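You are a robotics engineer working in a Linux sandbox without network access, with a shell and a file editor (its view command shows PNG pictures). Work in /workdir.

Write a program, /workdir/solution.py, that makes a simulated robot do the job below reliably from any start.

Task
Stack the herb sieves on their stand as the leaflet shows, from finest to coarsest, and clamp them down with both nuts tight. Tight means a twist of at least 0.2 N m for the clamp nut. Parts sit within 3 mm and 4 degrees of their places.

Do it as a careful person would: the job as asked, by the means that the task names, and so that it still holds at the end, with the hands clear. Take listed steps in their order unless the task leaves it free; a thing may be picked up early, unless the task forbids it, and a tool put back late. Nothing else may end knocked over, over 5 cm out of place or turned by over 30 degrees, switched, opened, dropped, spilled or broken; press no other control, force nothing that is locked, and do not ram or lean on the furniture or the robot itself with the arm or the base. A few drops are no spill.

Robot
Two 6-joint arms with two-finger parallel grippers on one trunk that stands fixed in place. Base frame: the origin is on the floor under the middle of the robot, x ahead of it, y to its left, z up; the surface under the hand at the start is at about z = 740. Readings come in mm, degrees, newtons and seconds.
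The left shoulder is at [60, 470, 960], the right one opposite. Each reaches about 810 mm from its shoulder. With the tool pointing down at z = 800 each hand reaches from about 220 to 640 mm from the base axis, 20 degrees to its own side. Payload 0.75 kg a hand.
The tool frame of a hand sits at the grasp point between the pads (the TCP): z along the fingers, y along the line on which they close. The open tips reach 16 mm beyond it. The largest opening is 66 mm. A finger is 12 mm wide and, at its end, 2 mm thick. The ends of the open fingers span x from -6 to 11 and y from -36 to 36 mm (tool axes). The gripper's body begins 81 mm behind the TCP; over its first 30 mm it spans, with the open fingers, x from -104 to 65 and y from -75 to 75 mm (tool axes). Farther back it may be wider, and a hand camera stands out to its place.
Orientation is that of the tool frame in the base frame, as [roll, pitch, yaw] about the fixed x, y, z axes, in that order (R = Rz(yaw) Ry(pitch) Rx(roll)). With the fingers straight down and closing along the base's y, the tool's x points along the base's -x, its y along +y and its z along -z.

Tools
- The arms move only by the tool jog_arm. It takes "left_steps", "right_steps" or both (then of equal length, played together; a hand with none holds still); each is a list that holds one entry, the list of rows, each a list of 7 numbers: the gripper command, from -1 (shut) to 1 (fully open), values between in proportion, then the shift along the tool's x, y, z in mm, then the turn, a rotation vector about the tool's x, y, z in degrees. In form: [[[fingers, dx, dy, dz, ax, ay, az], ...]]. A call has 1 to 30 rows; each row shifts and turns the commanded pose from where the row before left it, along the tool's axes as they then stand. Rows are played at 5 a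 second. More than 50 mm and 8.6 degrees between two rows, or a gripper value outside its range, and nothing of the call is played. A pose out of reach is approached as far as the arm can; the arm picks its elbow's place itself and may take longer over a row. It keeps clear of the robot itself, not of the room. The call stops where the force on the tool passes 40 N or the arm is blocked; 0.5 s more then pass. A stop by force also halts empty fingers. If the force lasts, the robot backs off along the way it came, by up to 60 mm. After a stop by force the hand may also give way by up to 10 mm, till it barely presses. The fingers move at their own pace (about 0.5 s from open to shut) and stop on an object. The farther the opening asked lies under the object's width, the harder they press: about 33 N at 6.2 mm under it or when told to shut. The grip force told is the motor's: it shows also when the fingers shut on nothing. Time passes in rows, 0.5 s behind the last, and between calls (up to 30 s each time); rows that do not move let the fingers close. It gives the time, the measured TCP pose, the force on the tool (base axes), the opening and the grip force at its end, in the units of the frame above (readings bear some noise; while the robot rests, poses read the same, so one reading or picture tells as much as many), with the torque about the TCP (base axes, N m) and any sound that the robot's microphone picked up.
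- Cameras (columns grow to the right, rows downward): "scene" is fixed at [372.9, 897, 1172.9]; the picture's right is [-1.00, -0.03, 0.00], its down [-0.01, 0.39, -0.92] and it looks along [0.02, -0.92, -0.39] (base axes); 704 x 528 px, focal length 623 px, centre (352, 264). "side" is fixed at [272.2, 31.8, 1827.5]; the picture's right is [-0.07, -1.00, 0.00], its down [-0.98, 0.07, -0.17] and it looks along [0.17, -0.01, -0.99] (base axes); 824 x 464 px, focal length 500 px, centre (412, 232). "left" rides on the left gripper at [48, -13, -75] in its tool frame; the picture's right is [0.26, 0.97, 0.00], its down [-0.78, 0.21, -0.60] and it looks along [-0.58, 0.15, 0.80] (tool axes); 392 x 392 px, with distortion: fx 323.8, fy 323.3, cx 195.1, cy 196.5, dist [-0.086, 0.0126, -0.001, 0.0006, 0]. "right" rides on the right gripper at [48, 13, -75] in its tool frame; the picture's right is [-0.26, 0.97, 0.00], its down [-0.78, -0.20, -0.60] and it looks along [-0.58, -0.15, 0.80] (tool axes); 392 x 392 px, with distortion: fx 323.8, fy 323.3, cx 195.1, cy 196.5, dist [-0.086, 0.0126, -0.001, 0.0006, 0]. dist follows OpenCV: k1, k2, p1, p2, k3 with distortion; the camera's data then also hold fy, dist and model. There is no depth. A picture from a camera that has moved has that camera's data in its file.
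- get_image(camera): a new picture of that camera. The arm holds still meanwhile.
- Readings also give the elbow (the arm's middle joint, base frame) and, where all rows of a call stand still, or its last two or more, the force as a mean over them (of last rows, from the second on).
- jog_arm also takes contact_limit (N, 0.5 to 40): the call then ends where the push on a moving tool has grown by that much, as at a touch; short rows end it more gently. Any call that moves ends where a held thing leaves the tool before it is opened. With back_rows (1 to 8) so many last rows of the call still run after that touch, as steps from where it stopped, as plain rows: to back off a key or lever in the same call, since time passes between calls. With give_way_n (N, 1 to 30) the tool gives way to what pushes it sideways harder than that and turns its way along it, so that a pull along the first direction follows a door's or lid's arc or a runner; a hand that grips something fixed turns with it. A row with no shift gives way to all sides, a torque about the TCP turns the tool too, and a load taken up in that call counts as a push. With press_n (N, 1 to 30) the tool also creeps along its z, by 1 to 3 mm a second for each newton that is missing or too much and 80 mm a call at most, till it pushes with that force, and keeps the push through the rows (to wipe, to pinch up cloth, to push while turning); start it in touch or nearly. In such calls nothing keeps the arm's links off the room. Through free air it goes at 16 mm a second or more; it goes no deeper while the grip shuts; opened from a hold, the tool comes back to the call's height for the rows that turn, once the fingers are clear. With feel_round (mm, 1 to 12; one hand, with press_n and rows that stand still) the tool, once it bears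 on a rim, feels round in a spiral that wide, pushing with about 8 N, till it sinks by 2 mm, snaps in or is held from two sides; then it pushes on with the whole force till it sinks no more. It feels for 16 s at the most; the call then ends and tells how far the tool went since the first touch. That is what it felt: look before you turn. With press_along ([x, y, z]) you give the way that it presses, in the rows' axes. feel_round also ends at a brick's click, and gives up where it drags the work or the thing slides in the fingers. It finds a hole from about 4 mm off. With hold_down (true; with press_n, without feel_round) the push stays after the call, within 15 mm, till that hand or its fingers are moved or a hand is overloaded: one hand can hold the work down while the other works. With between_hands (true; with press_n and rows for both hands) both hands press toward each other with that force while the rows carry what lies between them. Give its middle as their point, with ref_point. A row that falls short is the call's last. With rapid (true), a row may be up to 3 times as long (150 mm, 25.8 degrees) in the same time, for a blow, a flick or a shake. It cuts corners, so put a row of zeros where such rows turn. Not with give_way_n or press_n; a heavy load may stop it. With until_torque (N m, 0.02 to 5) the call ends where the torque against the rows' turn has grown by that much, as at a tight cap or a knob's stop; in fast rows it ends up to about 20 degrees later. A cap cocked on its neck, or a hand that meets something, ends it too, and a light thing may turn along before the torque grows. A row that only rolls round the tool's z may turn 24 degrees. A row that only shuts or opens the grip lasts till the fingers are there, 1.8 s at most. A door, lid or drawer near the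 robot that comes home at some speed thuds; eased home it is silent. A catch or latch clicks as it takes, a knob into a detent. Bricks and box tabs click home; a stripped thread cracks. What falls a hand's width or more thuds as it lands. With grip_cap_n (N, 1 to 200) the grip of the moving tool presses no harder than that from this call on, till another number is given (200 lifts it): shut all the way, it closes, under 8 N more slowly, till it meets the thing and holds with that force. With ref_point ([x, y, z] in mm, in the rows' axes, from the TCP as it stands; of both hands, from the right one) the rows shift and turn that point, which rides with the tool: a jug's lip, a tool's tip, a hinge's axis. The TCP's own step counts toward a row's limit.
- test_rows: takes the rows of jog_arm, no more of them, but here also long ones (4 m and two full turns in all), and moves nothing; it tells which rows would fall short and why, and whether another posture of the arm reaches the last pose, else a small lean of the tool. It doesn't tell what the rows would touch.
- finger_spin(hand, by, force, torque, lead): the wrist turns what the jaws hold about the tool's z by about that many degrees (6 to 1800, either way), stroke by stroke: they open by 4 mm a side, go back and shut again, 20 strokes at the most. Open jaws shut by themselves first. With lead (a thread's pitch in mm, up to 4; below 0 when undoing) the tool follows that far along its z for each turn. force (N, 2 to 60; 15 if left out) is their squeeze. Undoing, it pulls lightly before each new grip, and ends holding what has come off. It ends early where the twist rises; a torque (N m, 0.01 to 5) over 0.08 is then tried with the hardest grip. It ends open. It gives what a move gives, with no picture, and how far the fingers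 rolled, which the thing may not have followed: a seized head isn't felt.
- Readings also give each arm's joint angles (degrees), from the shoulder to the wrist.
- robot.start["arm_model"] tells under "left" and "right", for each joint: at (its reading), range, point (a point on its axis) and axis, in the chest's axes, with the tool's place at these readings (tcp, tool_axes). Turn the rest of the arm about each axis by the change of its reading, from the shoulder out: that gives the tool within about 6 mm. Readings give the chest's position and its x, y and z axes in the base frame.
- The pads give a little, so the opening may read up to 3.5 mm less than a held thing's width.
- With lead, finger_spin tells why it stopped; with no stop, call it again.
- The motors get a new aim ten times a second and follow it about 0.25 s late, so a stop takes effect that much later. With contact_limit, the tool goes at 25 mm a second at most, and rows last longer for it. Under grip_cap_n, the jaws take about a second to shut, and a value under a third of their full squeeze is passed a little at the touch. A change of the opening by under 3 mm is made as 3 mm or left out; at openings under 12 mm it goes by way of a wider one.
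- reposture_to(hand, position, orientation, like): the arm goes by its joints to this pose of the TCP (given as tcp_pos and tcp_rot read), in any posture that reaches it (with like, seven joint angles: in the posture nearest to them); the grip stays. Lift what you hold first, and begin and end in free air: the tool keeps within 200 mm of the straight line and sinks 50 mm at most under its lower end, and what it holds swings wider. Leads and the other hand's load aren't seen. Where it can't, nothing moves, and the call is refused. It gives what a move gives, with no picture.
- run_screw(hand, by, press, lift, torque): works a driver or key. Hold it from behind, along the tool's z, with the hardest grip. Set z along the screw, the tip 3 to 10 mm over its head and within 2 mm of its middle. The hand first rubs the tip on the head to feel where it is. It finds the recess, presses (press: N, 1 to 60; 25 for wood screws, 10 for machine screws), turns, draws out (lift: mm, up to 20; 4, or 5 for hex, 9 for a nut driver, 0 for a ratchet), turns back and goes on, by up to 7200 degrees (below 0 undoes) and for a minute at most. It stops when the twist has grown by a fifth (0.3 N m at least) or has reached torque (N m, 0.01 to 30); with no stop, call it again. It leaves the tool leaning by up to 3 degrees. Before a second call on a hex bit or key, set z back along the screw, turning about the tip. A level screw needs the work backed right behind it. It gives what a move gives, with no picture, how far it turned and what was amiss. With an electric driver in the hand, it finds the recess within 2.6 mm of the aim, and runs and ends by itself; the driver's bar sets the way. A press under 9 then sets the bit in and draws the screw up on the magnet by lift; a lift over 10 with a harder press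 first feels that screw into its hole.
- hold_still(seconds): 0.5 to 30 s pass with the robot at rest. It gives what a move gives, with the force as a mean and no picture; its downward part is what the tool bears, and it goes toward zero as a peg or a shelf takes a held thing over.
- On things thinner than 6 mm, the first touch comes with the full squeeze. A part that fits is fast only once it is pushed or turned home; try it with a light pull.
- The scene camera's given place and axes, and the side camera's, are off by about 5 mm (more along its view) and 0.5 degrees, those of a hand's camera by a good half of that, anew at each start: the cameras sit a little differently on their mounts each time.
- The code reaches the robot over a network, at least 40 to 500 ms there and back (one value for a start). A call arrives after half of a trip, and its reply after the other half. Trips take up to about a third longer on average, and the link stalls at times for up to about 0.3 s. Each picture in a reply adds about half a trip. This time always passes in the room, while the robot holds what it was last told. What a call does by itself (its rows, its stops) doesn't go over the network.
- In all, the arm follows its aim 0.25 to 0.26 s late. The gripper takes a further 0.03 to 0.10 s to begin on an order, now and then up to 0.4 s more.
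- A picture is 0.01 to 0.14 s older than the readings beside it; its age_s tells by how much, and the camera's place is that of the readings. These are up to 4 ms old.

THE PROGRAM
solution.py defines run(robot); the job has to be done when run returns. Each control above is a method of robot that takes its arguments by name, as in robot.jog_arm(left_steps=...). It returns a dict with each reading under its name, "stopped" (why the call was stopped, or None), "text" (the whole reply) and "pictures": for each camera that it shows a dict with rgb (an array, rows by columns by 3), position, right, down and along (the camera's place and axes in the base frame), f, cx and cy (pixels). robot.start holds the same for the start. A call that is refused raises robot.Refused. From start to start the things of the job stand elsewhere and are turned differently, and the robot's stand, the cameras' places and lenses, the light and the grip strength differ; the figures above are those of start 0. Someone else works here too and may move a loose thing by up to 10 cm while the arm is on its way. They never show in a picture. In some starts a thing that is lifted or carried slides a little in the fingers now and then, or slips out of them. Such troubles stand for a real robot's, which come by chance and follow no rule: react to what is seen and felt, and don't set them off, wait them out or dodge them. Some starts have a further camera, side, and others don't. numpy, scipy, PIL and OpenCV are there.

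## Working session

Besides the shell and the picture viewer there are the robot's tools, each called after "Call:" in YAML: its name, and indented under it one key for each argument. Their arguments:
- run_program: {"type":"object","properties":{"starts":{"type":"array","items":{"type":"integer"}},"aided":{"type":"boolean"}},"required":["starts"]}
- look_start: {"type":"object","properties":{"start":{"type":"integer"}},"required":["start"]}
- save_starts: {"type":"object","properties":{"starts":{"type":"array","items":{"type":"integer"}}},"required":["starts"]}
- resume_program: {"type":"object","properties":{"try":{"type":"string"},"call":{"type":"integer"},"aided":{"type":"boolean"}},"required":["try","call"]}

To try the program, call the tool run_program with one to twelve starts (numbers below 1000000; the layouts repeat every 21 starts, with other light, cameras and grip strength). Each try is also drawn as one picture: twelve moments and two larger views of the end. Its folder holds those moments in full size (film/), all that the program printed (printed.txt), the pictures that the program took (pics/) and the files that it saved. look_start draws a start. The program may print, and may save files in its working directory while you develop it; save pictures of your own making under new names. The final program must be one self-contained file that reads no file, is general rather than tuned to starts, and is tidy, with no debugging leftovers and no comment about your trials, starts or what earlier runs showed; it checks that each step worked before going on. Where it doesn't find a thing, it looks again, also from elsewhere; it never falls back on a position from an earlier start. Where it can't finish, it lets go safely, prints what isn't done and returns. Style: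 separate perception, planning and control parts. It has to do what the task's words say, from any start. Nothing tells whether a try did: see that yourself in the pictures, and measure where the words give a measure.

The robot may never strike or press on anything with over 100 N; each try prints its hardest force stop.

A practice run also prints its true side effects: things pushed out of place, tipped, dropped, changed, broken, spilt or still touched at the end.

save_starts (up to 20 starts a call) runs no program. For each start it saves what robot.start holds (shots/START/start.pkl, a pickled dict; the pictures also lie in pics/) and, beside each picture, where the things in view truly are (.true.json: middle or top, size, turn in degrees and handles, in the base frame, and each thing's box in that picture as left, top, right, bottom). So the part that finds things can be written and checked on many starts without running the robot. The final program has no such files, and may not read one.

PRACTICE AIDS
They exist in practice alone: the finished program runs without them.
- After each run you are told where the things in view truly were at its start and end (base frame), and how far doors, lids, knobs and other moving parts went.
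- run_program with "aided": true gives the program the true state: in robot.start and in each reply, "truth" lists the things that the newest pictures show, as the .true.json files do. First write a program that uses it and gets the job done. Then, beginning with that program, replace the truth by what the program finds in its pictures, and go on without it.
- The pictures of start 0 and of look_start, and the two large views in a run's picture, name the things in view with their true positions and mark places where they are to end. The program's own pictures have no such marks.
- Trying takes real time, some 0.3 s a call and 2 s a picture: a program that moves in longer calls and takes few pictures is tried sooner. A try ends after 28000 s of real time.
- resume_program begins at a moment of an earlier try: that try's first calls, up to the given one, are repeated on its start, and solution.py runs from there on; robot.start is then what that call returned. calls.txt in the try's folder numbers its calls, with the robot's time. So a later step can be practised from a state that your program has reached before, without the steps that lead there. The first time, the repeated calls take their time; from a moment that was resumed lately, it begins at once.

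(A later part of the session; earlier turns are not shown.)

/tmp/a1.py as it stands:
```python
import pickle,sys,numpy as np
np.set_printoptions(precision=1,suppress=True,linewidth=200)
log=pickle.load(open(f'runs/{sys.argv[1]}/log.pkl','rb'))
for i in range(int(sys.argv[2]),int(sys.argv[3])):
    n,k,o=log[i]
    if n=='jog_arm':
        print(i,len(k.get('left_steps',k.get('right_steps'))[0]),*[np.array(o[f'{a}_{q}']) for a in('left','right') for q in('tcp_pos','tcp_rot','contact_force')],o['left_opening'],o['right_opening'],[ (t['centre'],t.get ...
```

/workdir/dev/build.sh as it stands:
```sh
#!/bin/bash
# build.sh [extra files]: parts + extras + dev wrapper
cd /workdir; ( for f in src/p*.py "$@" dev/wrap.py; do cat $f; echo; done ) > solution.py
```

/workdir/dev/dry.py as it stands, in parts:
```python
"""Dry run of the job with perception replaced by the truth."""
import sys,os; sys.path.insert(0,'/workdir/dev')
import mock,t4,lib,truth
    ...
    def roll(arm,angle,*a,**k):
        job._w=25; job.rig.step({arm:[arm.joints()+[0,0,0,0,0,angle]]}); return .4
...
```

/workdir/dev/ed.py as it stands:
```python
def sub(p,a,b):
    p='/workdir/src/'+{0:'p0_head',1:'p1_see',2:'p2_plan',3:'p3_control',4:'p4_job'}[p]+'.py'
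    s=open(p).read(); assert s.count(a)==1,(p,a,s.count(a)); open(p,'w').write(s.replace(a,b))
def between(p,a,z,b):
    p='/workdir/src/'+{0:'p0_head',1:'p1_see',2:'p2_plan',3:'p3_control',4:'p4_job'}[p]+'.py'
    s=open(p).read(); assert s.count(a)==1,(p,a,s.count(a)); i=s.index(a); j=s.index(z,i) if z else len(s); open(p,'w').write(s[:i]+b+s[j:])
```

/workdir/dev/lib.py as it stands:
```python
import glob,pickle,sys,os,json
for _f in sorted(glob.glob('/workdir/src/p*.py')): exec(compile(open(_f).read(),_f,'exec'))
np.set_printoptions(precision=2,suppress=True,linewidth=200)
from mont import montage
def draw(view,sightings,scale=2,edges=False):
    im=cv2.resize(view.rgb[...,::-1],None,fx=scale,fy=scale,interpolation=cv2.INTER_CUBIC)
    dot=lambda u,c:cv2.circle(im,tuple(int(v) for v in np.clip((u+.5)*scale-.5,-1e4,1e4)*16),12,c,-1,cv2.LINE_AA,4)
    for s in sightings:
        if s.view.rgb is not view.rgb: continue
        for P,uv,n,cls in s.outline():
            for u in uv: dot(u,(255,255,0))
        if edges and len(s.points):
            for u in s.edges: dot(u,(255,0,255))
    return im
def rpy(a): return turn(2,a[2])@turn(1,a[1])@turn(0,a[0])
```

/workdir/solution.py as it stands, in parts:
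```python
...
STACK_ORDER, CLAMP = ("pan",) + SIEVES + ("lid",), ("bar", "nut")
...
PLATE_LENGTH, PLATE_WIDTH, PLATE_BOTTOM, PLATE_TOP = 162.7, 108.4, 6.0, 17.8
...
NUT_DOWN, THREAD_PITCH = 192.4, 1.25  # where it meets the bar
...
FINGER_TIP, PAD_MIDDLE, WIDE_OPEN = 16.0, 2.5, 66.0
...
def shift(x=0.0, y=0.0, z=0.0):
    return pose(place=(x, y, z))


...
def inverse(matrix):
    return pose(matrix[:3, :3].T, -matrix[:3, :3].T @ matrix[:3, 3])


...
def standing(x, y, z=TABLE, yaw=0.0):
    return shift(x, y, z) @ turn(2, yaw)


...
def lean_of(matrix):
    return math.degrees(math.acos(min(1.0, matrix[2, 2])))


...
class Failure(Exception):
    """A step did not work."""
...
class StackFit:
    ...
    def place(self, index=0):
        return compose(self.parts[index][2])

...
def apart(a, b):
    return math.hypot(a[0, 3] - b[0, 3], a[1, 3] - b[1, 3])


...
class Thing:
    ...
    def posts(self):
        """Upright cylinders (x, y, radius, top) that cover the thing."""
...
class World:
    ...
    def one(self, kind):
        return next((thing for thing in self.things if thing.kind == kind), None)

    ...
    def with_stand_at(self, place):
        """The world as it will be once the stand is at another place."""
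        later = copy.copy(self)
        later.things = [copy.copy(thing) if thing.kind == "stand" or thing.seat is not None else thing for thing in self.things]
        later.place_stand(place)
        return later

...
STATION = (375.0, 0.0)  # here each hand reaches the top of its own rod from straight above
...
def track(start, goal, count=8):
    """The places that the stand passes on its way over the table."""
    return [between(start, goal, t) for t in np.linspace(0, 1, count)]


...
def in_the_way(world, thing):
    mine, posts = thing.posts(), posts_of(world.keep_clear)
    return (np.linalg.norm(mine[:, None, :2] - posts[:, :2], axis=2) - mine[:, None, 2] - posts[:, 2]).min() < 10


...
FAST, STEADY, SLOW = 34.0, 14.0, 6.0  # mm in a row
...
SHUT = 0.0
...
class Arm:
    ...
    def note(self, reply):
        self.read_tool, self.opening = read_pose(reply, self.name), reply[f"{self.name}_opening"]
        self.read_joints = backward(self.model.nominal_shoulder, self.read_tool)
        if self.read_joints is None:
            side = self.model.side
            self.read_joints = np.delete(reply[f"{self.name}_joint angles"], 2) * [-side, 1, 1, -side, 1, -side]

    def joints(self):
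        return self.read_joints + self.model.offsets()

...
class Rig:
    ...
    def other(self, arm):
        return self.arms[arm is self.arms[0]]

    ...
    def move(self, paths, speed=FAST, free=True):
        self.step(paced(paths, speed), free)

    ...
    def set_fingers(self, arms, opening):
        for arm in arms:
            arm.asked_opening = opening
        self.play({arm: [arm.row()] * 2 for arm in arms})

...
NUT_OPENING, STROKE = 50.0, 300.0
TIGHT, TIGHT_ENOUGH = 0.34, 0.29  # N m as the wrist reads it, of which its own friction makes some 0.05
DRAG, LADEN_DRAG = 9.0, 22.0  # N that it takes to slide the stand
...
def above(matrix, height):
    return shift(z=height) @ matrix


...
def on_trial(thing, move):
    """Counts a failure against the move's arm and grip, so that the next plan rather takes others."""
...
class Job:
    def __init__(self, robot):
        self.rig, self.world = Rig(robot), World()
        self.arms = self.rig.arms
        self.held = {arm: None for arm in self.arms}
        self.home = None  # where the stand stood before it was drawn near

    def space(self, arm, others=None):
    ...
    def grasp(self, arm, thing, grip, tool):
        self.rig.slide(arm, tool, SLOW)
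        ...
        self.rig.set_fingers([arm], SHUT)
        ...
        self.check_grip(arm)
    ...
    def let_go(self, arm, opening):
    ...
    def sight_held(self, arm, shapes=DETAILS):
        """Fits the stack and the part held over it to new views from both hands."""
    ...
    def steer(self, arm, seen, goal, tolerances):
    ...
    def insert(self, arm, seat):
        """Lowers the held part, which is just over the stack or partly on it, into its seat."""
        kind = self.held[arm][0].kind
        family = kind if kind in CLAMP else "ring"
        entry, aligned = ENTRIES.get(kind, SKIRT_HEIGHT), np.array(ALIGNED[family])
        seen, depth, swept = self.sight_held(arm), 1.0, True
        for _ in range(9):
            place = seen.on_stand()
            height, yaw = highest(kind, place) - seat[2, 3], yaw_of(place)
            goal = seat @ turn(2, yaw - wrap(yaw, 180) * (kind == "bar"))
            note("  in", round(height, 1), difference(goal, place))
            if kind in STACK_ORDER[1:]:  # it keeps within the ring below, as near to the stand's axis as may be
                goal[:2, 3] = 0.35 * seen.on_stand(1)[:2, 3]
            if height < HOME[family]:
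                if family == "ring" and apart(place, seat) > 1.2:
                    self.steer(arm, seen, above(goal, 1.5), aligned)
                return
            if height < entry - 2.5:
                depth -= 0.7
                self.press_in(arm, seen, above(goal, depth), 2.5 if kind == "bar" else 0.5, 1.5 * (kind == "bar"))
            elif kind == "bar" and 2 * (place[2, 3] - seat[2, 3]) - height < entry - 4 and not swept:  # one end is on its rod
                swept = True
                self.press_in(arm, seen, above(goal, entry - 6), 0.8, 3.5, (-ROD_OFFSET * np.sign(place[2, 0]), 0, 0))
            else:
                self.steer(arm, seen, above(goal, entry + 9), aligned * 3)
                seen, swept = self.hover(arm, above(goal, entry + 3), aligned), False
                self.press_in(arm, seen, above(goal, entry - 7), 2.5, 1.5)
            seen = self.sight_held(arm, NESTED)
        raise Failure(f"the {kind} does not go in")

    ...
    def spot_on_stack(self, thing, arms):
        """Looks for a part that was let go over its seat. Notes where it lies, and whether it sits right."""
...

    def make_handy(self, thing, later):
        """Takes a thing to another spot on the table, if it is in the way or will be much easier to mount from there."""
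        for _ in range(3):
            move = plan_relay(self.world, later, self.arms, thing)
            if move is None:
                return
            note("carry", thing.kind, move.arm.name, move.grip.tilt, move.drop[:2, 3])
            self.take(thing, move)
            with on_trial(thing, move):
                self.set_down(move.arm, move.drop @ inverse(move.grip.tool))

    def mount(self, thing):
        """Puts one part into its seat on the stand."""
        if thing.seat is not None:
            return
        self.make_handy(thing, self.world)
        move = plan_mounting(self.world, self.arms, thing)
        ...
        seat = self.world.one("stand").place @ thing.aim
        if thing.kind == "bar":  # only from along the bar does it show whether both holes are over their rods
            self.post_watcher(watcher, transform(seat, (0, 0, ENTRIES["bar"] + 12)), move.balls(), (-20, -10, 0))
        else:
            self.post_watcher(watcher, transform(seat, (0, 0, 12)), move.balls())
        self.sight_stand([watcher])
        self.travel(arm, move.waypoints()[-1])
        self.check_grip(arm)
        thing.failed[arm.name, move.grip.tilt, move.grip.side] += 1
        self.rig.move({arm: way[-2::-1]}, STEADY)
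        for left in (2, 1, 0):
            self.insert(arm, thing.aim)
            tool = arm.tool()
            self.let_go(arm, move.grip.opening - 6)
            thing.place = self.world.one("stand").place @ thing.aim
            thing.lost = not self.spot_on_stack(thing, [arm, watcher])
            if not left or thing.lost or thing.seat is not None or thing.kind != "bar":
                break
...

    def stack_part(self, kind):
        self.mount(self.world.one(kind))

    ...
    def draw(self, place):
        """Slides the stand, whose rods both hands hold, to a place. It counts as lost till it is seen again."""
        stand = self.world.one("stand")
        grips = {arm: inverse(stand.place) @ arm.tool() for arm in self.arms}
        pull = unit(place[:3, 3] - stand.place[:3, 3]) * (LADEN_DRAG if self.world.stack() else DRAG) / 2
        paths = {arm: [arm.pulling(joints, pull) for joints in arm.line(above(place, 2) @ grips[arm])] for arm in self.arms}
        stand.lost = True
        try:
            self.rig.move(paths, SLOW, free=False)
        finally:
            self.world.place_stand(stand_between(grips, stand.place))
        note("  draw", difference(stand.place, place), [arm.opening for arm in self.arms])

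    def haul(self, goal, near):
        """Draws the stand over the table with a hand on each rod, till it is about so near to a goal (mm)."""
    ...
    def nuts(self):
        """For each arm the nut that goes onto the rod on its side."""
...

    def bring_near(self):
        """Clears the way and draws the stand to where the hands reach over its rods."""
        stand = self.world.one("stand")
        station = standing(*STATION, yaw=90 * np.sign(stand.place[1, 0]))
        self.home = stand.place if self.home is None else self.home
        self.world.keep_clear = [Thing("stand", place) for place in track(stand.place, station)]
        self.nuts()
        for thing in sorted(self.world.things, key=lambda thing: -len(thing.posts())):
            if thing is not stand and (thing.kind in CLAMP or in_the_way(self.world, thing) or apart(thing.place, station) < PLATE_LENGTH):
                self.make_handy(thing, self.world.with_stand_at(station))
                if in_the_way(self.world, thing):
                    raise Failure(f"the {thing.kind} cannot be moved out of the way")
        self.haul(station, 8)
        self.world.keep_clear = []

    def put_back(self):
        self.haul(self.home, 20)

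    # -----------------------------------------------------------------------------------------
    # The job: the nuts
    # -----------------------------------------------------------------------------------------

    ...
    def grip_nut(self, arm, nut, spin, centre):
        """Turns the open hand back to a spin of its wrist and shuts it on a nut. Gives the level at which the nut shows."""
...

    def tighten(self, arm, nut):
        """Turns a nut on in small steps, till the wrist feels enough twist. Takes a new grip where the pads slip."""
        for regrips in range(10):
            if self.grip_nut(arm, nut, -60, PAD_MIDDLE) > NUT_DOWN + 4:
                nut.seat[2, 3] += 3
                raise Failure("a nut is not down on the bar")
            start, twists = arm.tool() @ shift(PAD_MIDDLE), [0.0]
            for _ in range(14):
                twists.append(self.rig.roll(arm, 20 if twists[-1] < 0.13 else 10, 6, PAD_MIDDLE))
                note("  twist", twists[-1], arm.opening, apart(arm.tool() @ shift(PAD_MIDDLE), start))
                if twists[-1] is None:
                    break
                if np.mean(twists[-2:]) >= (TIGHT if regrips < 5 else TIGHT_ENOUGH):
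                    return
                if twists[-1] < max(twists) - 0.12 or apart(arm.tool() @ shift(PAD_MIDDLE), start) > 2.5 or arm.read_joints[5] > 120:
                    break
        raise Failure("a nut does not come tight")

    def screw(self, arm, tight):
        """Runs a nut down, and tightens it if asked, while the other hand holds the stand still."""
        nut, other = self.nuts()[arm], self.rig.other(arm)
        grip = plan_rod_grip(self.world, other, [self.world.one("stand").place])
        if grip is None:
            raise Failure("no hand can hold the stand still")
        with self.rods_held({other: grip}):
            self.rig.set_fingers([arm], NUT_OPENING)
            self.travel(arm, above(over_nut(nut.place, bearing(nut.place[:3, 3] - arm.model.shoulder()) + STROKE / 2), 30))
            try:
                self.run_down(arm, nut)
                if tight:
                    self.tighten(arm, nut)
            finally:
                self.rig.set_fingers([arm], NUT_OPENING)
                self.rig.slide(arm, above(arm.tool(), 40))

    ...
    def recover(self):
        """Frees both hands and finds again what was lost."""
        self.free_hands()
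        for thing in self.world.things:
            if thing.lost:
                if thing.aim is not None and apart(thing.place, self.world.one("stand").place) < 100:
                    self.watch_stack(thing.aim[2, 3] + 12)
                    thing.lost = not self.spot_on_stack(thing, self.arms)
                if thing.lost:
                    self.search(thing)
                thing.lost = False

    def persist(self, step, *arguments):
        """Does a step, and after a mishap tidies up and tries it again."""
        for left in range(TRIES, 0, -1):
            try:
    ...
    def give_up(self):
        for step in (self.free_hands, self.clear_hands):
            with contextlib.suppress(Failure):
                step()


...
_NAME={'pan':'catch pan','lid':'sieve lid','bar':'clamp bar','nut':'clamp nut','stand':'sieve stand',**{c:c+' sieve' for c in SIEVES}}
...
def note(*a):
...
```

```bash
cd /workdir/dev && cat > /tmp/e2.py <<'E'
import sys; sys.path.insert(0,'/workdir/dev')
from ed import *
sub(4,'''        seen, depth, swept = self.sight_held(arm), 1.0, True
        for _ in range(9):''','''        seen, depth, swept, trims = self.sight_held(arm), 1.0, True, 0
        for _ in range(11):''')
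sub(4,'''                if family == "ring" and apart(place, seat) > 1.2:
                    self.steer(arm, seen, above(goal, 1.5), aligned)
                return
            if height < entry - 2.5:''','''                if family != "ring" or apart(place, seat) < 1.2 + 0.2 * trims or trims == 3:
                    return
                trims += 1
                self.steer(arm, seen, above(goal, 1.5), aligned)
            elif height < entry - 2.5:''')
between(4,'        thing.failed[arm.name, move.grip.tilt, move.grip.side] += 1\n        self.rig.move({arm: way[-2','    def stack_part','''        with on_trial(thing, move):
            self.rig.move({arm: way[-2::-1]}, STEADY)
            self.seat_held(arm)
            self.rig.move({arm: way[1:]}, STEADY)
            if thing.seat is None:
                raise Failure(f"the {thing.kind} does not sit right")

''')
sub(4,'''    def make_handy(self''','''    def seat_held(self, arm):
        """Inserts the held part, lets it go and looks how it sits. A bar that hangs on the rods is taken again."""
        thing, grip = self.held[arm]
        for left in (2, 1, 0):
            self.insert(arm, thing.aim)
            tool = arm.tool()
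            self.let_go(arm, grip.opening - 6)
            thing.place = self.world.one("stand").place @ thing.aim
            thing.lost = not self.spot_on_stack(thing, [arm, self.rig.other(arm)])
            if not left or thing.lost or thing.seat is not None or thing.kind != "bar":
                return
            self.grasp(arm, thing, grip, tool)

    def make_handy(self''')
between(4,'    def tighten(self','    def screw(self','''    def tighten(self, arm, nut):
        """Turns a nut on in small steps, till the wrist feels enough twist. Takes a new grip where the pads slip."""
        felt = []
        for enough in np.linspace(*TIGHT_ENOUGH, 10):
            if self.grip_nut(arm, nut, -60, PAD_MIDDLE) > NUT_DOWN + 6:
                nut.seat[2, 3] += 4
                raise Failure("a nut is not down on the bar")
            start, twists = arm.tool() @ shift(PAD_MIDDLE), [0.0]
            while arm.read_joints[5] < 120 and len(twists) < 20 and apart(arm.tool() @ shift(PAD_MIDDLE), start) < 2.5:
                twist = self.rig.roll(arm, 20 if twists[-1] < 0.13 else 10 if twists[-1] < 0.22 else 5, 6, PAD_MIDDLE)
                note("  twist", twist, arm.opening, apart(arm.tool() @ shift(PAD_MIDDLE), start))
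                if twist is None or twist < max(twists) - 0.12:
                    break
                twists.append(twist)
                if np.mean(twists[-2:]) >= TIGHT:
                    return
            felt += twists
            if sum(twist >= enough for twist in felt) >= 4:
                return
        raise Failure("a nut does not come tight")

''')
sub(4,'TIGHT, TIGHT_ENOUGH = 0.34, 0.29  # N m as the wrist reads it, of which its own friction makes some 0.05','''TIGHT = 0.34  # N m as the wrist reads it, of which its own friction makes some 0.05
TIGHT_ENOUGH = (0.3, 0.26)  # where the pads slip before that, at the first and at the last grip''')
sub(4,'''        self.home = None  # where the stand stood before it was drawn near
''','''        self.home, self.station = None, None  # where the stand was found, and where it is wanted for the work
''')
sub(4,'''        stand.lost = True
        try:
            self.rig.move(paths''','''        self.home, stand.lost = stand.place if self.home is None else self.home, True
        try:
            self.rig.move(paths''')
between(4,'    def bring_near(self','    # ----','''    def bring_near(self):
        """Clears the way and draws the stand to where the hands reach over its rods."""
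        stand = self.world.one("stand")
        station = standing(*STATION, yaw=90 * np.sign(stand.place[1, 0]))
        self.world.keep_clear = [Thing("stand", place) for place in track(stand.place, station)]
        self.nuts()
        loose = [thing for thing in self.world.things if thing is not stand and thing.seat is None]
        for thing in sorted(loose, key=lambda thing: -len(thing.posts())):
            if thing.kind in CLAMP or in_the_way(self.world, thing) or apart(thing.place, station) < PLATE_LENGTH:
                self.make_handy(thing, self.world.with_stand_at(station))
                if in_the_way(self.world, thing):
                    raise Failure(f"the {thing.kind} cannot be moved out of the way")
        self.haul(station, 8)
        self.world.keep_clear, self.station = [], station

    def put_back(self):
        self.station = None
        if self.home is not None:
            self.haul(self.home, 20)

''')
sub(4,'''                thing.lost = False

    def persist''','''                thing.lost = False
        if self.station is not None and apart(self.world.one("stand").place, self.station) > 25:
            self.bring_near()

    def persist''')
sub(4,'''"""Frees both hands and finds again what was lost."""''','''"""Frees both hands, finds again what was lost, and fetches the stand if it has been moved."""''')
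sub(4,'for step in (self.free_hands, self.clear_hands):','for step in (self.free_hands, self.put_back, self.clear_hands):')
E
python3 /tmp/e2.py && cd /workdir && cat > dev/drop.py <<'E'
# dev: forced drops. DROPS maps a layout (by survey order) to (kind, phase) pairs
def _drop(job,arm,phase):
    thing,grip=job.held[arm]
    if (thing.kind,phase) in job.drops:
        job.drops.remove((thing.kind,phase))
        p=arm.tool()@inverse(grip.tool); print(len(ROBOT.log)-1,'DROP',thing.kind,phase,p[:3,3],'lean %.0f'%lean_of(p))
        job.rig.set_fingers([arm],grip.width+9); job.rig.set_fingers([arm],SHUT)
        ROBOT.get_image(camera='scene'); print('   ->',[(t['centre'],t['tilt']) for t in ROBOT.truth if t['name']==_NAME[thing.kind]])
_take,_follow,_insert,_init=Job.take,Job.follow,Job.insert,Job.__init__
def take(s,thing,move):
    _take(s,thing,move); _drop(s,move.arm,'lift')
def follow(s,arm,way):
    if s.held[arm] and way and (s.held[arm][0].kind,'carry') in s.drops and way is not None:
        s.rig.move({arm:[(arm.joints()+way[0])/2]}); _drop(s,arm,'carry')
    _follow(s,arm,way)
    if s.held[arm]: _drop(s,arm,'end')
def insert(s,arm,seat):
    _drop(s,arm,'over'); _insert(s,arm,seat)
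def init(s,robot):
    _init(s,robot); s.drops=list(DROPS[int(abs(robot.start['left_tcp_pos'][0])*10)%len(DROPS)])
Job.take,Job.follow,Job.insert,Job.__init__=take,follow,insert,init
E
cat > /tmp/dr.py <<'E'
DROPS=[[('bar','lift'),('pan','lift'),('green','over'),('red','carry'),('blue','over'),('yellow','lift'),('purple','carry'),('lid','over'),('nut','lift')]]
_steps=Job.steps
Job.steps=lambda s:_steps(s)[:10]
E
dev/build.sh dev/drop.py /tmp/dr.py; python3 -c "import ast;ast.parse(open('solution.py').read())"; OMP_NUM_THREADS=1 python3 dev/dry.py all 7
```

```text
7 [381, 2666] carry bar right 0 [ 400. -200.]
```

Call:
run_program:
  starts: [28,22]
  aided: true

```text
start 28: the program ran to its end; ended at 1076 s after 605 calls; force stops 0; side effects: none; picture: runs/032_start28/film.png
truly, at the start (base frame, mm): catch pan middle [572.0, -371.0, 753.0], turned -171.0 degrees; green sieve middle [479.0, 224.0, 753.0], turned 90.0 degrees; red sieve middle [540.0, 330.0, 753.0], turned -13.0 degrees; blue sieve middle [540.0, -115.0, 753.0], turned 14.0 degrees; yellow sieve middle [360.0, 411.0, 753.0], turned -125.0 degrees; purple sieve middle [638.0, 201.0, 753.0], turned 110.0 degrees; orange sieve middle [361.0, 143.0, 753.0], turned 14.0 degrees; sieve lid middle [541.0, -249.0, 753.0], turned -62.0 degrees; clamp bar middle [406.0, -150.0, 755.0], turned -75.0 degrees; clamp nut middle [376.0, 233.0, 749.0], turned 159.0 degrees; clamp nut middle [456.0, -400.0, 749.0], turned -156.0 degrees; sieve stand middle [520.0, 30.0, 847.0], turned -90.0 degrees
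truly, at the end (base frame, mm): catch pan middle [372.0, 2.0, 772.0], turned -88.0 degrees; green sieve middle [371.0, 2.0, 791.0], turned 14.0 degrees; red sieve middle [372.0, 2.0, 810.0], turned -164.0 degrees; blue sieve middle [372.0, 2.0, 829.0], turned 4.0 degrees; yellow sieve middle [372.0, 2.0, 848.0], turned 146.0 degrees; purple sieve middle [372.0, 2.0, 867.0], turned 82.0 degrees; orange sieve middle [372.0, 2.0, 886.0], turned -5.0 degrees; sieve lid middle [372.0, 2.0, 905.0], turned -30.0 degrees; clamp bar middle [396.0, -197.0, 755.0], turned -90.0 degrees; clamp nut middle [376.0, 233.0, 749.0], turned 159.0 degrees; clamp nut middle [456.0, -400.0, 749.0], turned -156.0 degrees; sieve stand middle [371.0, 2.0, 847.0], turned -91.0 degrees
56 DROP bar lift [ 407.6 -153.4  782.3] lean 1
   -> [([404.0, -151.0, 755.0], 0)]
60   ! the right hand does not hold the bar
121 DROP pan lift [ 574.7 -374.9  786.5] lean 0
   -> [([578.0, -372.0, 753.0], 0)]
130   ! the right hand does not hold the pan
145   ! the pan has moved
198 DROP green over [375.9   1.8 798.4] lean 0
   -> [([371.0, 5.0, 794.0], 8)]
201   ! the left hand does not hold the green
275 DROP red carry [440.1 199.5 836.5] lean 1
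   -> [([444.0, 216.0, 766.0], 25)]
280   ! the left hand does not hold the red
369 DROP blue over [374.8  -0.8 836.8] lean 1
   -> [([372.0, 2.0, 829.0], 0)]
372   ! the right hand does not hold the blue
389 DROP yellow lift [369.6 406.7 791.6] lean 0
   -> [([360.0, 411.0, 753.0], 0)]
397   ! the left hand does not hold the yellow
479 DROP purple carry [535.1  97.5 902.1] lean 3
   -> [([518.0, 107.0, 753.0], 0)]
485   ! the left hand does not hold the purple
592 DROP lid over [376.1  -2.2 915.3] lean 0
   -> [([372.0, 2.0, 905.0], 0)]
595   ! the right hand does not hold the lid
The sieves are stacked and clamped.
calls 605 pics 180 cpu 180

start 22: the program ran to its end; ended at 1098 s after 641 calls; force stops 0; side effects: none; picture: runs/032_start22/film.png
truly, at the start (base frame, mm): catch pan middle [348.0, -248.0, 753.0], turned -172.0 degrees; green sieve middle [355.0, 24.0, 753.0], turned -48.0 degrees; red sieve middle [337.0, 168.0, 753.0], turned -49.0 degrees; blue sieve middle [650.0, -183.0, 753.0], turned -166.0 degrees; yellow sieve middle [727.0, 233.0, 753.0], turned 84.0 degrees; purple sieve middle [621.0, 154.0, 753.0], turned -174.0 degrees; orange sieve middle [349.0, -382.0, 753.0], turned -34.0 degrees; sieve lid middle [626.0, -299.0, 753.0], turned -92.0 degrees; clamp bar middle [372.0, -132.0, 755.0], turned 155.0 degrees; clamp nut middle [515.0, 354.0, 749.0], turned -29.0 degrees; clamp nut middle [572.0, -428.0, 749.0], turned -87.0 degrees; sieve stand middle [570.0, -20.0, 847.0], turned -90.0 degrees
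truly, at the end (base frame, mm): catch pan middle [372.0, 3.0, 772.0], turned -55.0 degrees; green sieve middle [371.0, 2.0, 791.0], turned -113.0 degrees; red sieve middle [371.0, 2.0, 810.0], turned -23.0 degrees; blue sieve middle [371.0, 2.0, 829.0], turned -179.0 degrees; yellow sieve middle [371.0, 3.0, 848.0], turned 86.0 degrees; purple sieve middle [372.0, 3.0, 867.0], turned -162.0 degrees; orange sieve middle [372.0, 3.0, 886.0], turned 58.0 degrees; sieve lid middle [372.0, 3.0, 905.0], turned -37.0 degrees; clamp bar middle [372.0, -132.0, 755.0], turned 155.0 degrees; clamp nut middle [515.0, 354.0, 749.0], turned -29.0 degrees; clamp nut middle [572.0, -428.0, 749.0], turned -87.0 degrees; sieve stand middle [371.0, 3.0, 847.0], turned -84.0 degrees
106   ! the pan has moved
115 DROP pan lift [ 279.5 -220.9  789.1] lean 0
   -> [([276.0, -218.0, 753.0], 0)]
123   ! the right hand does not hold the pan
194 DROP green over [377.6  -0.1 800.4] lean 0
   -> [([372.0, 5.0, 794.0], 8)]
197   ! the left hand does not hold the green
275 DROP red carry [321.3 141.5 807.8] lean 0
   -> [([315.0, 148.0, 753.0], 0)]
280   ! the left hand does not hold the red
349 DROP blue over [378.5  -5.7 837.7] lean 1
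   -> [([374.0, 2.0, 832.0], 11)]
352   ! the right hand does not hold the blue
420 DROP yellow lift [732.9 224.6 785.4] lean 1
   -> [([722.0, 233.0, 753.0], 0)]
429   ! the left hand does not hold the yellow
499 DROP purple carry [518.9  65.5 899.5] lean 4
   -> [([505.0, 76.0, 753.0], 0)]
505   ! the left hand does not hold the purple
628 DROP lid over [375.5  -1.9 913.1] lean 0
   -> [([372.0, 3.0, 905.0], 0)]
631   ! the right hand does not hold the lid
The sieves are stacked and clamped.
calls 641 pics 188 cpu 172
```

```bash
cd /workdir && dev/build.sh && awk '$1>270 && $1<300' runs/032_start28/report.txt | cut -c1-140
```

```text
274  stand stand 99/145 all 333/420 | err [ 4.8 -1.2 -0.6] at [371.0, 2.0, 847.0] tilt 0
280 #   ! the left hand does not hold the red
288  seated red 0/144 all 477/843 rel [-0.   0.1 57.4] lean 0.2 | err [ -73.  -213.9   44.4] tilt 25
290  seated red 0/144 all 484/846 rel [ 0.1  0.1 57.5] lean 0.2 | err [ -72.9 -213.8   44.5] tilt 25
```

Call:
run_program:
  starts: [30,31,32,33,34]
  aided: true

```text
start 30: the program ran to its end; ended at 1429 s after 797 calls; force stops 0; side effects: none; picture: runs/033_start30/film.png
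truly, at the start (base frame, mm): catch pan middle [497.0, -246.0, 753.0], turned 99.0 degrees; green sieve middle [324.0, 129.0, 753.0], turned 83.0 degrees; red sieve middle [510.0, 229.0, 753.0], turned -99.0 degrees; blue sieve middle [561.0, -364.0, 753.0], turned 90.0 degrees; yellow sieve middle [683.0, 259.0, 753.0], turned 113.0 degrees; purple sieve middle [693.0, 114.0, 753.0], turned 106.0 degrees; orange sieve middle [567.0, -129.0, 753.0], turned 170.0 degrees; sieve lid middle [609.0, -239.0, 753.0], turned 169.0 degrees; clamp bar middle [368.0, -126.0, 755.0], turned -169.0 degrees; clamp nut middle [418.0, 265.0, 749.0], turned -132.0 degrees; clamp nut middle [332.0, -66.0, 749.0], turned 78.0 degrees; sieve stand middle [520.0, 30.0, 847.0], turned -90.0 degrees
truly, at the end (base frame, mm): catch pan middle [512.0, 28.0, 772.0], turned 166.0 degrees; green sieve middle [512.0, 28.0, 791.0], turned 28.0 degrees; red sieve middle [512.0, 28.0, 810.0], turned -164.0 degrees; blue sieve middle [512.0, 28.0, 829.0], turned 162.0 degrees; yellow sieve middle [512.0, 28.0, 848.0], turned 120.0 degrees; purple sieve middle [511.0, 28.0, 867.0], turned 114.0 degrees; orange sieve middle [512.0, 28.0, 886.0], turned 161.0 degrees; sieve lid middle [512.0, 28.0, 905.0], turned -151.0 degrees; clamp bar middle [511.0, 28.0, 917.0], turned -91.0 degrees; clamp nut middle [513.0, 93.0, 942.0], turned 101.0 degrees; clamp nut middle [510.0, -35.0, 942.0], turned 70.0 degrees
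The sieves are stacked and clamped.
calls 797 pics 223 cpu 251

start 31: the program ran to its end; ended at 1702 s after 849 calls; force stops 0; side effects: none; picture: runs/033_start31/film.png
truly, at the start (base frame, mm): catch pan middle [378.0, -319.0, 753.0], turned -68.0 degrees; green sieve middle [385.0, 6.0, 753.0], turned 20.0 degrees; red sieve middle [391.0, 190.0, 753.0], turned 80.0 degrees; blue sieve middle [574.0, -216.0, 753.0], turned 176.0 degrees; yellow sieve middle [522.0, 318.0, 753.0], turned 38.0 degrees; purple sieve middle [673.0, 117.0, 753.0], turned 88.0 degrees; orange sieve middle [487.0, -520.0, 753.0], turned 82.0 degrees; sieve lid middle [672.0, -241.0, 753.0], turned 92.0 degrees; clamp bar middle [415.0, -173.0, 755.0], turned 38.0 degrees; clamp nut middle [420.0, 105.0, 749.0], turned -158.0 degrees; clamp nut middle [598.0, -444.0, 749.0], turned -168.0 degrees; sieve stand middle [570.0, -70.0, 847.0], turned -90.0 degrees
truly, at the end (base frame, mm): catch pan middle [565.0, -67.0, 772.0], turned -1.0 degrees; green sieve middle [565.0, -67.0, 791.0], turned -109.0 degrees; red sieve middle [565.0, -68.0, 810.0], turned 29.0 degrees; blue sieve middle [565.0, -69.0, 829.0], turned -147.0 degrees; yellow sieve middle [565.0, -69.0, 848.0], turned -39.0 degrees; purple sieve middle [565.0, -69.0, 867.0], turned 94.0 degrees; orange sieve middle [566.0, -69.0, 886.0], turned 157.0 degrees; sieve lid middle [566.0, -69.0, 905.0], turned 148.0 degrees; clamp bar middle [565.0, -68.0, 917.0], turned 89.0 degrees; clamp nut middle [564.0, -3.0, 942.0], turned 113.0 degrees; clamp nut middle [564.0, -131.0, 942.0], turned -92.0 degrees
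The sieves are stacked and clamped.
calls 849 pics 243 cpu 241

start 32: the program ran to its end; ended at 1486 s after 911 calls; force stops 0; side effects: none; picture: runs/033_start32/film.png
truly, at the start (base frame, mm): catch pan middle [271.0, -250.0, 753.0], turned 12.0 degrees; green sieve middle [455.0, 185.0, 753.0], turned -90.0 degrees; red sieve middle [440.0, 324.0, 753.0], turned 150.0 degrees; blue sieve middle [604.0, -118.0, 753.0], turned -178.0 degrees; yellow sieve middle [678.0, 221.0, 753.0], turned 7.0 degrees; purple sieve middle [565.0, 219.0, 753.0], turned -93.0 degrees; orange sieve middle [277.0, -4.0, 753.0], turned 65.0 degrees; sieve lid middle [592.0, -301.0, 753.0], turned 31.0 degrees; clamp bar middle [396.0, 52.0, 755.0], turned 61.0 degrees; clamp nut middle [488.0, 433.0, 749.0], turned 74.0 degrees; clamp nut middle [455.0, -189.0, 749.0], turned -83.0 degrees; sieve stand middle [520.0, 30.0, 847.0], turned -90.0 degrees
truly, at the end (base frame, mm): catch pan middle [514.0, 30.0, 772.0], turned 131.0 degrees; green sieve middle [514.0, 29.0, 791.0], turned -151.0 degrees; red sieve middle [514.0, 29.0, 810.0], turned 107.0 degrees; blue sieve middle [514.0, 29.0, 829.0], turned 164.0 degrees; yellow sieve middle [514.0, 29.0, 848.0], turned 31.0 degrees; purple sieve middle [514.0, 30.0, 867.0], turned -148.0 degrees; orange sieve middle [514.0, 29.0, 886.0], turned 70.0 degrees; sieve lid middle [514.0, 30.0, 905.0], turned 75.0 degrees; clamp bar middle [515.0, 30.0, 917.0], turned 86.0 degrees; clamp nut middle [518.0, 93.0, 942.0], turned -67.0 degrees; clamp nut middle [510.0, -34.0, 942.0], turned -43.0 degrees
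547   ! the nut has moved
The sieves are stacked and clamped.
calls 911 pics 251 cpu 253

start 33: the program ran to its end; ended at 1706 s after 1031 calls; force stops 0; side effects: none; picture: runs/033_start33/film.png
truly, at the start (base frame, mm): catch pan middle [534.0, -294.0, 753.0], turned -136.0 degrees; green sieve middle [271.0, 174.0, 753.0], turned -93.0 degrees; red sieve middle [376.0, 283.0, 753.0], turned 6.0 degrees; blue sieve middle [273.0, 29.0, 753.0], turned -161.0 degrees; yellow sieve middle [331.0, 486.0, 753.0], turned 121.0 degrees; purple sieve middle [526.0, -38.0, 753.0], turned -160.0 degrees; orange sieve middle [395.0, 78.0, 753.0], turned 16.0 degrees; sieve lid middle [563.0, -168.0, 753.0], turned -2.0 degrees; clamp bar middle [363.0, 374.0, 755.0], turned 8.0 degrees; clamp nut middle [611.0, 443.0, 749.0], turned -165.0 degrees; clamp nut middle [667.0, 119.0, 749.0], turned -2.0 degrees; sieve stand middle [520.0, 130.0, 847.0], turned -90.0 degrees
truly, at the end (base frame, mm): catch pan middle [509.0, 120.0, 772.0], turned -72.0 degrees; green sieve middle [509.0, 121.0, 791.0], turned 144.0 degrees; red sieve middle [508.0, 121.0, 810.0], turned -58.0 degrees; blue sieve middle [508.0, 120.0, 829.0], turned 171.0 degrees; yellow sieve middle [508.0, 120.0, 848.0], turned 8.0 degrees; purple sieve middle [507.0, 120.0, 867.0], turned -77.0 degrees; orange sieve middle [508.0, 120.0, 886.0], turned -1.0 degrees; sieve lid middle [509.0, 120.0, 905.0], turned 32.0 degrees; clamp bar middle [510.0, 120.0, 917.0], turned -90.0 degrees; clamp nut middle [510.0, 184.0, 942.0], turned 54.0 degrees; clamp nut middle [509.0, 56.0, 942.0], turned 33.0 degrees; sieve stand middle [509.0, 120.0, 847.0], turned -90.0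 degrees
91   ! the orange has moved
329   ! the blue does not show over the stand
373   ! the blue does not show over the stand
471   ! a move was stopped: stopped in row 7 (right hand): the held thing left the tool; the commanded pose is now the measured one
The sieves are stacked and clamped.
calls 1031 pics 286 cpu 299

start 34: the program ran to its end; ended at 1550 s after 805 calls; force stops 0; side effects: none; picture: runs/033_start34/film.png
truly, at the start (base frame, mm): catch pan middle [359.0, -307.0, 753.0], turned -62.0 degrees; green sieve middle [273.0, 175.0, 753.0], turned 53.0 degrees; red sieve middle [343.0, 336.0, 753.0], turned -119.0 degrees; blue sieve middle [601.0, -144.0, 753.0], turned -78.0 degrees; yellow sieve middle [591.0, 345.0, 753.0], turned 117.0 degrees; purple sieve middle [657.0, 136.0, 753.0], turned 95.0 degrees; orange sieve middle [316.0, -62.0, 753.0], turned 168.0 degrees; sieve lid middle [441.0, -165.0, 753.0], turned -172.0 degrees; clamp bar middle [432.0, 32.0, 755.0], turned -87.0 degrees; clamp nut middle [541.0, 195.0, 749.0], turned 52.0 degrees; clamp nut middle [600.0, -255.0, 749.0], turned 47.0 degrees; sieve stand middle [520.0, 30.0, 847.0], turned -90.0 degrees
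truly, at the end (base frame, mm): catch pan middle [509.0, 30.0, 772.0], turned -15.0 degrees; green sieve middle [509.0, 30.0, 791.0], turned -69.0 degrees; red sieve middle [509.0, 30.0, 810.0], turned 162.0 degrees; blue sieve middle [510.0, 30.0, 829.0], turned -84.0 degrees; yellow sieve middle [510.0, 30.0, 848.0], turned 51.0 degrees; purple sieve middle [510.0, 30.0, 867.0], turned 105.0 degrees; orange sieve middle [509.0, 30.0, 886.0], turned -153.0 degrees; sieve lid middle [509.0, 30.0, 905.0], turned -152.0 degrees; clamp bar middle [509.0, 30.0, 917.0], turned -92.0 degrees; clamp nut middle [511.0, 94.0, 942.0], turned -63.0 degrees; clamp nut middle [507.0, -34.0, 942.0], turned 97.0 degrees
250   ! the yellow has moved
The sieves are stacked and clamped.
calls 805 pics 230 cpu 251
```

```bash
cd /workdir; awk '$1>300 && $1<500' runs/033_start33/report.txt | cut -c1-150; ls runs/033_start33 | grep -E "r03[2-7]"
```

```text
302  seated red 67/100 all 467/658 rel [ 1.   0.3 57.4] lean 0.1 | err [-0.2 -0.8  0.4] tilt 0
303 # cp
303 # blue left 0 1
307  confirm blue 80/126 all 80/126 | err [ 3.5 -2.1  1.3] at [477.0, 279.0, 753.0] tilt 0
314  stand stand 112/145 all 391/467 | err [3.  0.1 0. ] at [372.0, 5.0, 847.0] tilt 0
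320  held blue 29/66 all 528/769 rel [ 1.9  1.7 99.9] lean 0.3 | err [-0.2 -1.5  0.9] tilt 1
320 #   in 24.1 [ 1.6 -1.7 23.9 -0.1 -0.2 -0. ]
323  held blue 27/66 all 508/743 rel [-1.  -0.1 90.5] lean 0.5 | err [-0.  -1.2  0.5] tilt 1
326  held blue 25/67 all 456/739 rel [ 1.2  0.3 86.3] lean 0.3 | err [ 0.1 -1.9  0.3] tilt 0
329  held blue 23/69 all 424/675 rel [ 0.1  0.7 76.9] lean 0.2 | err [-0.  -1.6  0.9] tilt 0
329 #   ! the blue does not show over the stand
335  hand blue 34/67 all 34/67 | err [ 3.  -1.1 -3.8] at [284.0, 139.0, 804.0] tilt 0
340 # blue left 0 1
343  confirm blue 78/127 all 78/127 | err [ 3.  -1.   0.8] at [285.0, 140.0, 753.0] tilt 0
352  stand stand 109/145 all 385/462 | err [ 2.8  0.2 -0.2] at [372.0, 5.0, 847.0] tilt 0
358  held blue 24/67 all 517/776 rel [-0.9  2.1 97.3] lean 1.3 | err [-0.1 -1.4  0.3] tilt 0
358 #   in 22.1 [ 1.8  1.2 21.3  0.1 -1.3  0. ]
361  held blue 26/67 all 508/766 rel [-1.   0.2 90. ] lean 0.8 | err [-0.2 -1.9 -0. ] tilt 1
370  held blue 25/67 all 486/769 rel [ 0.1  0.1 86.6] lean 0.6 | err [-0.1 -2.   0.6] tilt 0
373  held blue 24/67 all 435/680 rel [ 0.1  2.2 76.2] lean 0.1 | err [-0.1 -1.   0.2] tilt 0
373 #   ! the blue does not show over the stand
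379  hand blue 36/67 all 36/67 | err [ 2.9 -1.2 -2. ] at [285.0, 141.0, 803.0] tilt 0
384 # blue left 10 1
388  confirm blue 77/131 all 77/131 | err [ 3.5 -0.8  0.4] at [284.0, 141.0, 753.0] tilt 0
395  stand stand 115/143 all 442/509 | err [ 2.9 -0.4 -0.1] at [372.0, 5.0, 847.0] tilt 0
400  held blue 42/61 all 539/717 rel [-1.8  0.2 96.8] lean 0.7 | err [ 0.1 -1.1 -0.2] tilt 1
400 #   in 21.2 [-0.   2.  20.8  0.4 -0.6  0. ]
403  held blue 45/61 all 537/720 rel [ 1.  -0.1 91.7] lean 0.4 | err [-0.1 -1.1 -0.3] tilt 1
408  held blue 38/61 all 529/713 rel [-0.1  0.1 87.3] lean 0.9 | err [-0.1 -0.9  0.3] tilt 1
411  held blue 28/62 all 465/672 rel [-0.4  1.4 76.6] lean 0.2 | err [ 0.4 -0.7  0.6] tilt 0
411 #   in 0.8 [ 1.2  0.6  0.6  0.   0.2 -0. ]
421  held blue 28/62 all 456/668 rel [-0.2  1.1 76.2] lean 0.4 | err [-0.4 -0.1  0.2] tilt 0
421 #   in 0.4 [ 1.   0.4  0.2 -0.3 -0.2 -0. ]
425  seated blue 69/128 all 509/731 rel [-0.4  0.4 76.3] lean 0.3 | err [-0.7 -0.7  0.3] tilt 0
426 # cp
426 # yellow left 0 1
430  confirm yellow 74/126 all 74/126 | err [ 4.7 -1.6  0.7] at [331.0, 486.0, 753.0] tilt 0
437  stand stand 91/133 all 431/527 | err [ 3.2 -0.  -0.5] at [372.0, 5.0, 847.0] tilt 0
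442  held yellow 38/69 all 509/798 rel [  1.7   0.6 117.4] lean 0.7 | err [-0.4 -0.2 -0.6] tilt 0
442 #   in 22.9 [ 0.7 -1.4 22.4  0.4  0.6 -0. ]
445  held yellow 36/68 all 510/782 rel [ -0.4  -0.1 108.4] lean 0.5 | err [-0.6 -0.3 -0.6] tilt 0
449  held yellow 28/67 all 479/786 rel [  0.8   0.3 105.7] lean 0.6 | err [-0.5 -0.7 -0.3] tilt 0
452  held yellow 27/67 all 476/753 rel [ 1.4 -1.6 95.5] lean 2.1 | err [-0.2 -1.5  0.5] tilt 1
452 #   in 2.0 [-1.6 -1.2  0.5 -1.9  0.8  0. ]
457  held yellow 26/68 all 451/712 rel [ 0.4  1.1 96. ] lean 0.3 | err [ 0.2 -0.9  0. ] tilt 1
457 #   in 1.2 [ 1.1 -0.2  1.   0.   0.3  0. ]
461  seated yellow 74/125 all 503/789 rel [ 0.1  1.  95. ] lean 0.6 | err [-0.  -0.9  0. ] tilt 0
462 # cp
462 # purple right 10 -1
465  confirm purple 88/132 all 88/132 | err [ 0.9 -0.6  0.3] at [402.0, -196.0, 753.0] tilt 0
471 #   ! a move was stopped: stopped in row 7 (right hand): the held thing left the tool; the commanded pose is now the measured one
475 # purple right 10 -1
478  confirm purple 89/133 all 89/133 | err [ 1.5 -0.9  0.4] at [401.0, -197.0, 753.0] tilt 0
487  stand stand 95/141 all 341/487 | err [ 2.2 -0.9 -0.2] at [372.0, 5.0, 847.0] tilt 0
493  held purple 45/63 all 483/733 rel [  3.4  -0.7 136.5] lean 0.8 | err [0.6 0.2 0.5] tilt 1
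493 #   in 23.0 [-0.6 -3.4 22.5  0.7 -0.4  0. ]
496  held purple 44/64 all 492/741 rel [  0.5   0.7 129.5] lean 0.5 | err [ 0.6 -0.3  0.5] tilt 0
r0320_held_blue.jpg
r0323_held_blue.jpg
r0326_held_blue.jpg
r0329_held_blue.jpg
r0335_hand_blue.jpg
r0343_confirm_blue.jpg
r0352_stand_stand.jpg
r0358_held_blue.jpg
r0361_held_blue.jpg
r0370_held_blue.jpg
r0373_held_blue.jpg
r0379_hand_blue.jpg
```

```bash
cd /workdir && python3 - <<'E'
import cv2,numpy as np
a=cv2.imread('runs/033_start33/r0329_held_blue.jpg'); b=cv2.imread('runs/033_start33/r0457_held_yellow.jpg')
cv2.imwrite('v/m.png',cv2.resize(np.vstack([a,b]),None,fx=.8,fy=.8,interpolation=cv2.INTER_AREA))
E
python3 /tmp/a1.py 033_start33 466 476 | cut -c1-200
```

```text
466 6 [237.6  15.5 895.6] [178.7  -2.5  81.3] [ 4.1 -9.9 -1.3] [ 380.2 -165.5  791.7] [-179.5    9.8 -142.7] [-6.9 -7.1  3.7] 15.7 22.1 [([372.0, 5.0, 847.0], None)]
467 7 [237.5  15.5 895.8] [178.6  -2.4  81.3] [ 4.1 -8.7 -1.3] [ 378.1 -167.7  766.9] [-179.7    9.4 -142.7] [-2.4 -1.7  4.4] 15.7 22.1 [([372.0, 5.0, 847.0], None)]
468 2 [237.6  15.5 896.1] [178.6  -2.4  81.3] [ 3.9 -7.8 -1.4] [ 378.4 -165.4  767.4] [ 179.8    9.9 -142.6] [ 1.   2.  -7.4] 15.7 22.1 [([372.0, 5.0, 847.0], None)]
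469 2 [237.6  15.5 896.2] [178.6  -2.4  81.3] [ 3.5 -9.1 -2.8] [ 379.5 -165.   769.5] [ 179.9    9.4 -142.5] [-4.1 -4.  -2. ] 15.7 22.1 [([372.0, 5.0, 847.0], None)]
470 2 [237.6  15.5 896.4] [178.6  -2.4  81.3] [ 1.9 -7.2 -2. ] [ 380.2 -165.4  769.9] [ 179.8    9.4 -142.8] [-3.3 -3.7  0.5] 15.7 2.9 [([372.0, 5.0, 847.0], None)]
471 7 [237.8  15.1 896.6] [178.5  -2.3  81.3] [ 2.5 -8.2  2.6] [ 379.4 -165.9  819.5] [-179.5    9.6 -143.1] [0.5 0.5 0.5] 15.7 0.0 [([372.0, 5.0, 847.0], None)]
472 2 [237.7  15.2 896.5] [178.5  -2.3  81.3] [ 2.1 -7.1  1.6] [ 379.4 -165.9  819.5] [-179.5    9.6 -143.1] [-0.8  0.3 -0.2] 15.7 22.0 [([372.0, 5.0, 847.0], None)]
473 2 [237.7  15.3 896.4] [178.5  -2.3  81.3] [ 2.  -6.9  1.1] [ 379.4 -165.9  819.5] [-179.5    9.6 -143.1] [ 0.9  0.3 -0.2] 15.7 65.7 [([372.0, 5.0, 847.0], None)]
474 9 [237.7  15.5 896.2] [178.5  -2.3  81.3] [ 2.5 -5.6  0.8] [ 339.5 -272.4  970. ] [-179.4   -0.4 -112.6] [ 9.   6.9 -0.4] 15.7 65.7 [([372.0, 5.0, 847.0], None)]
```

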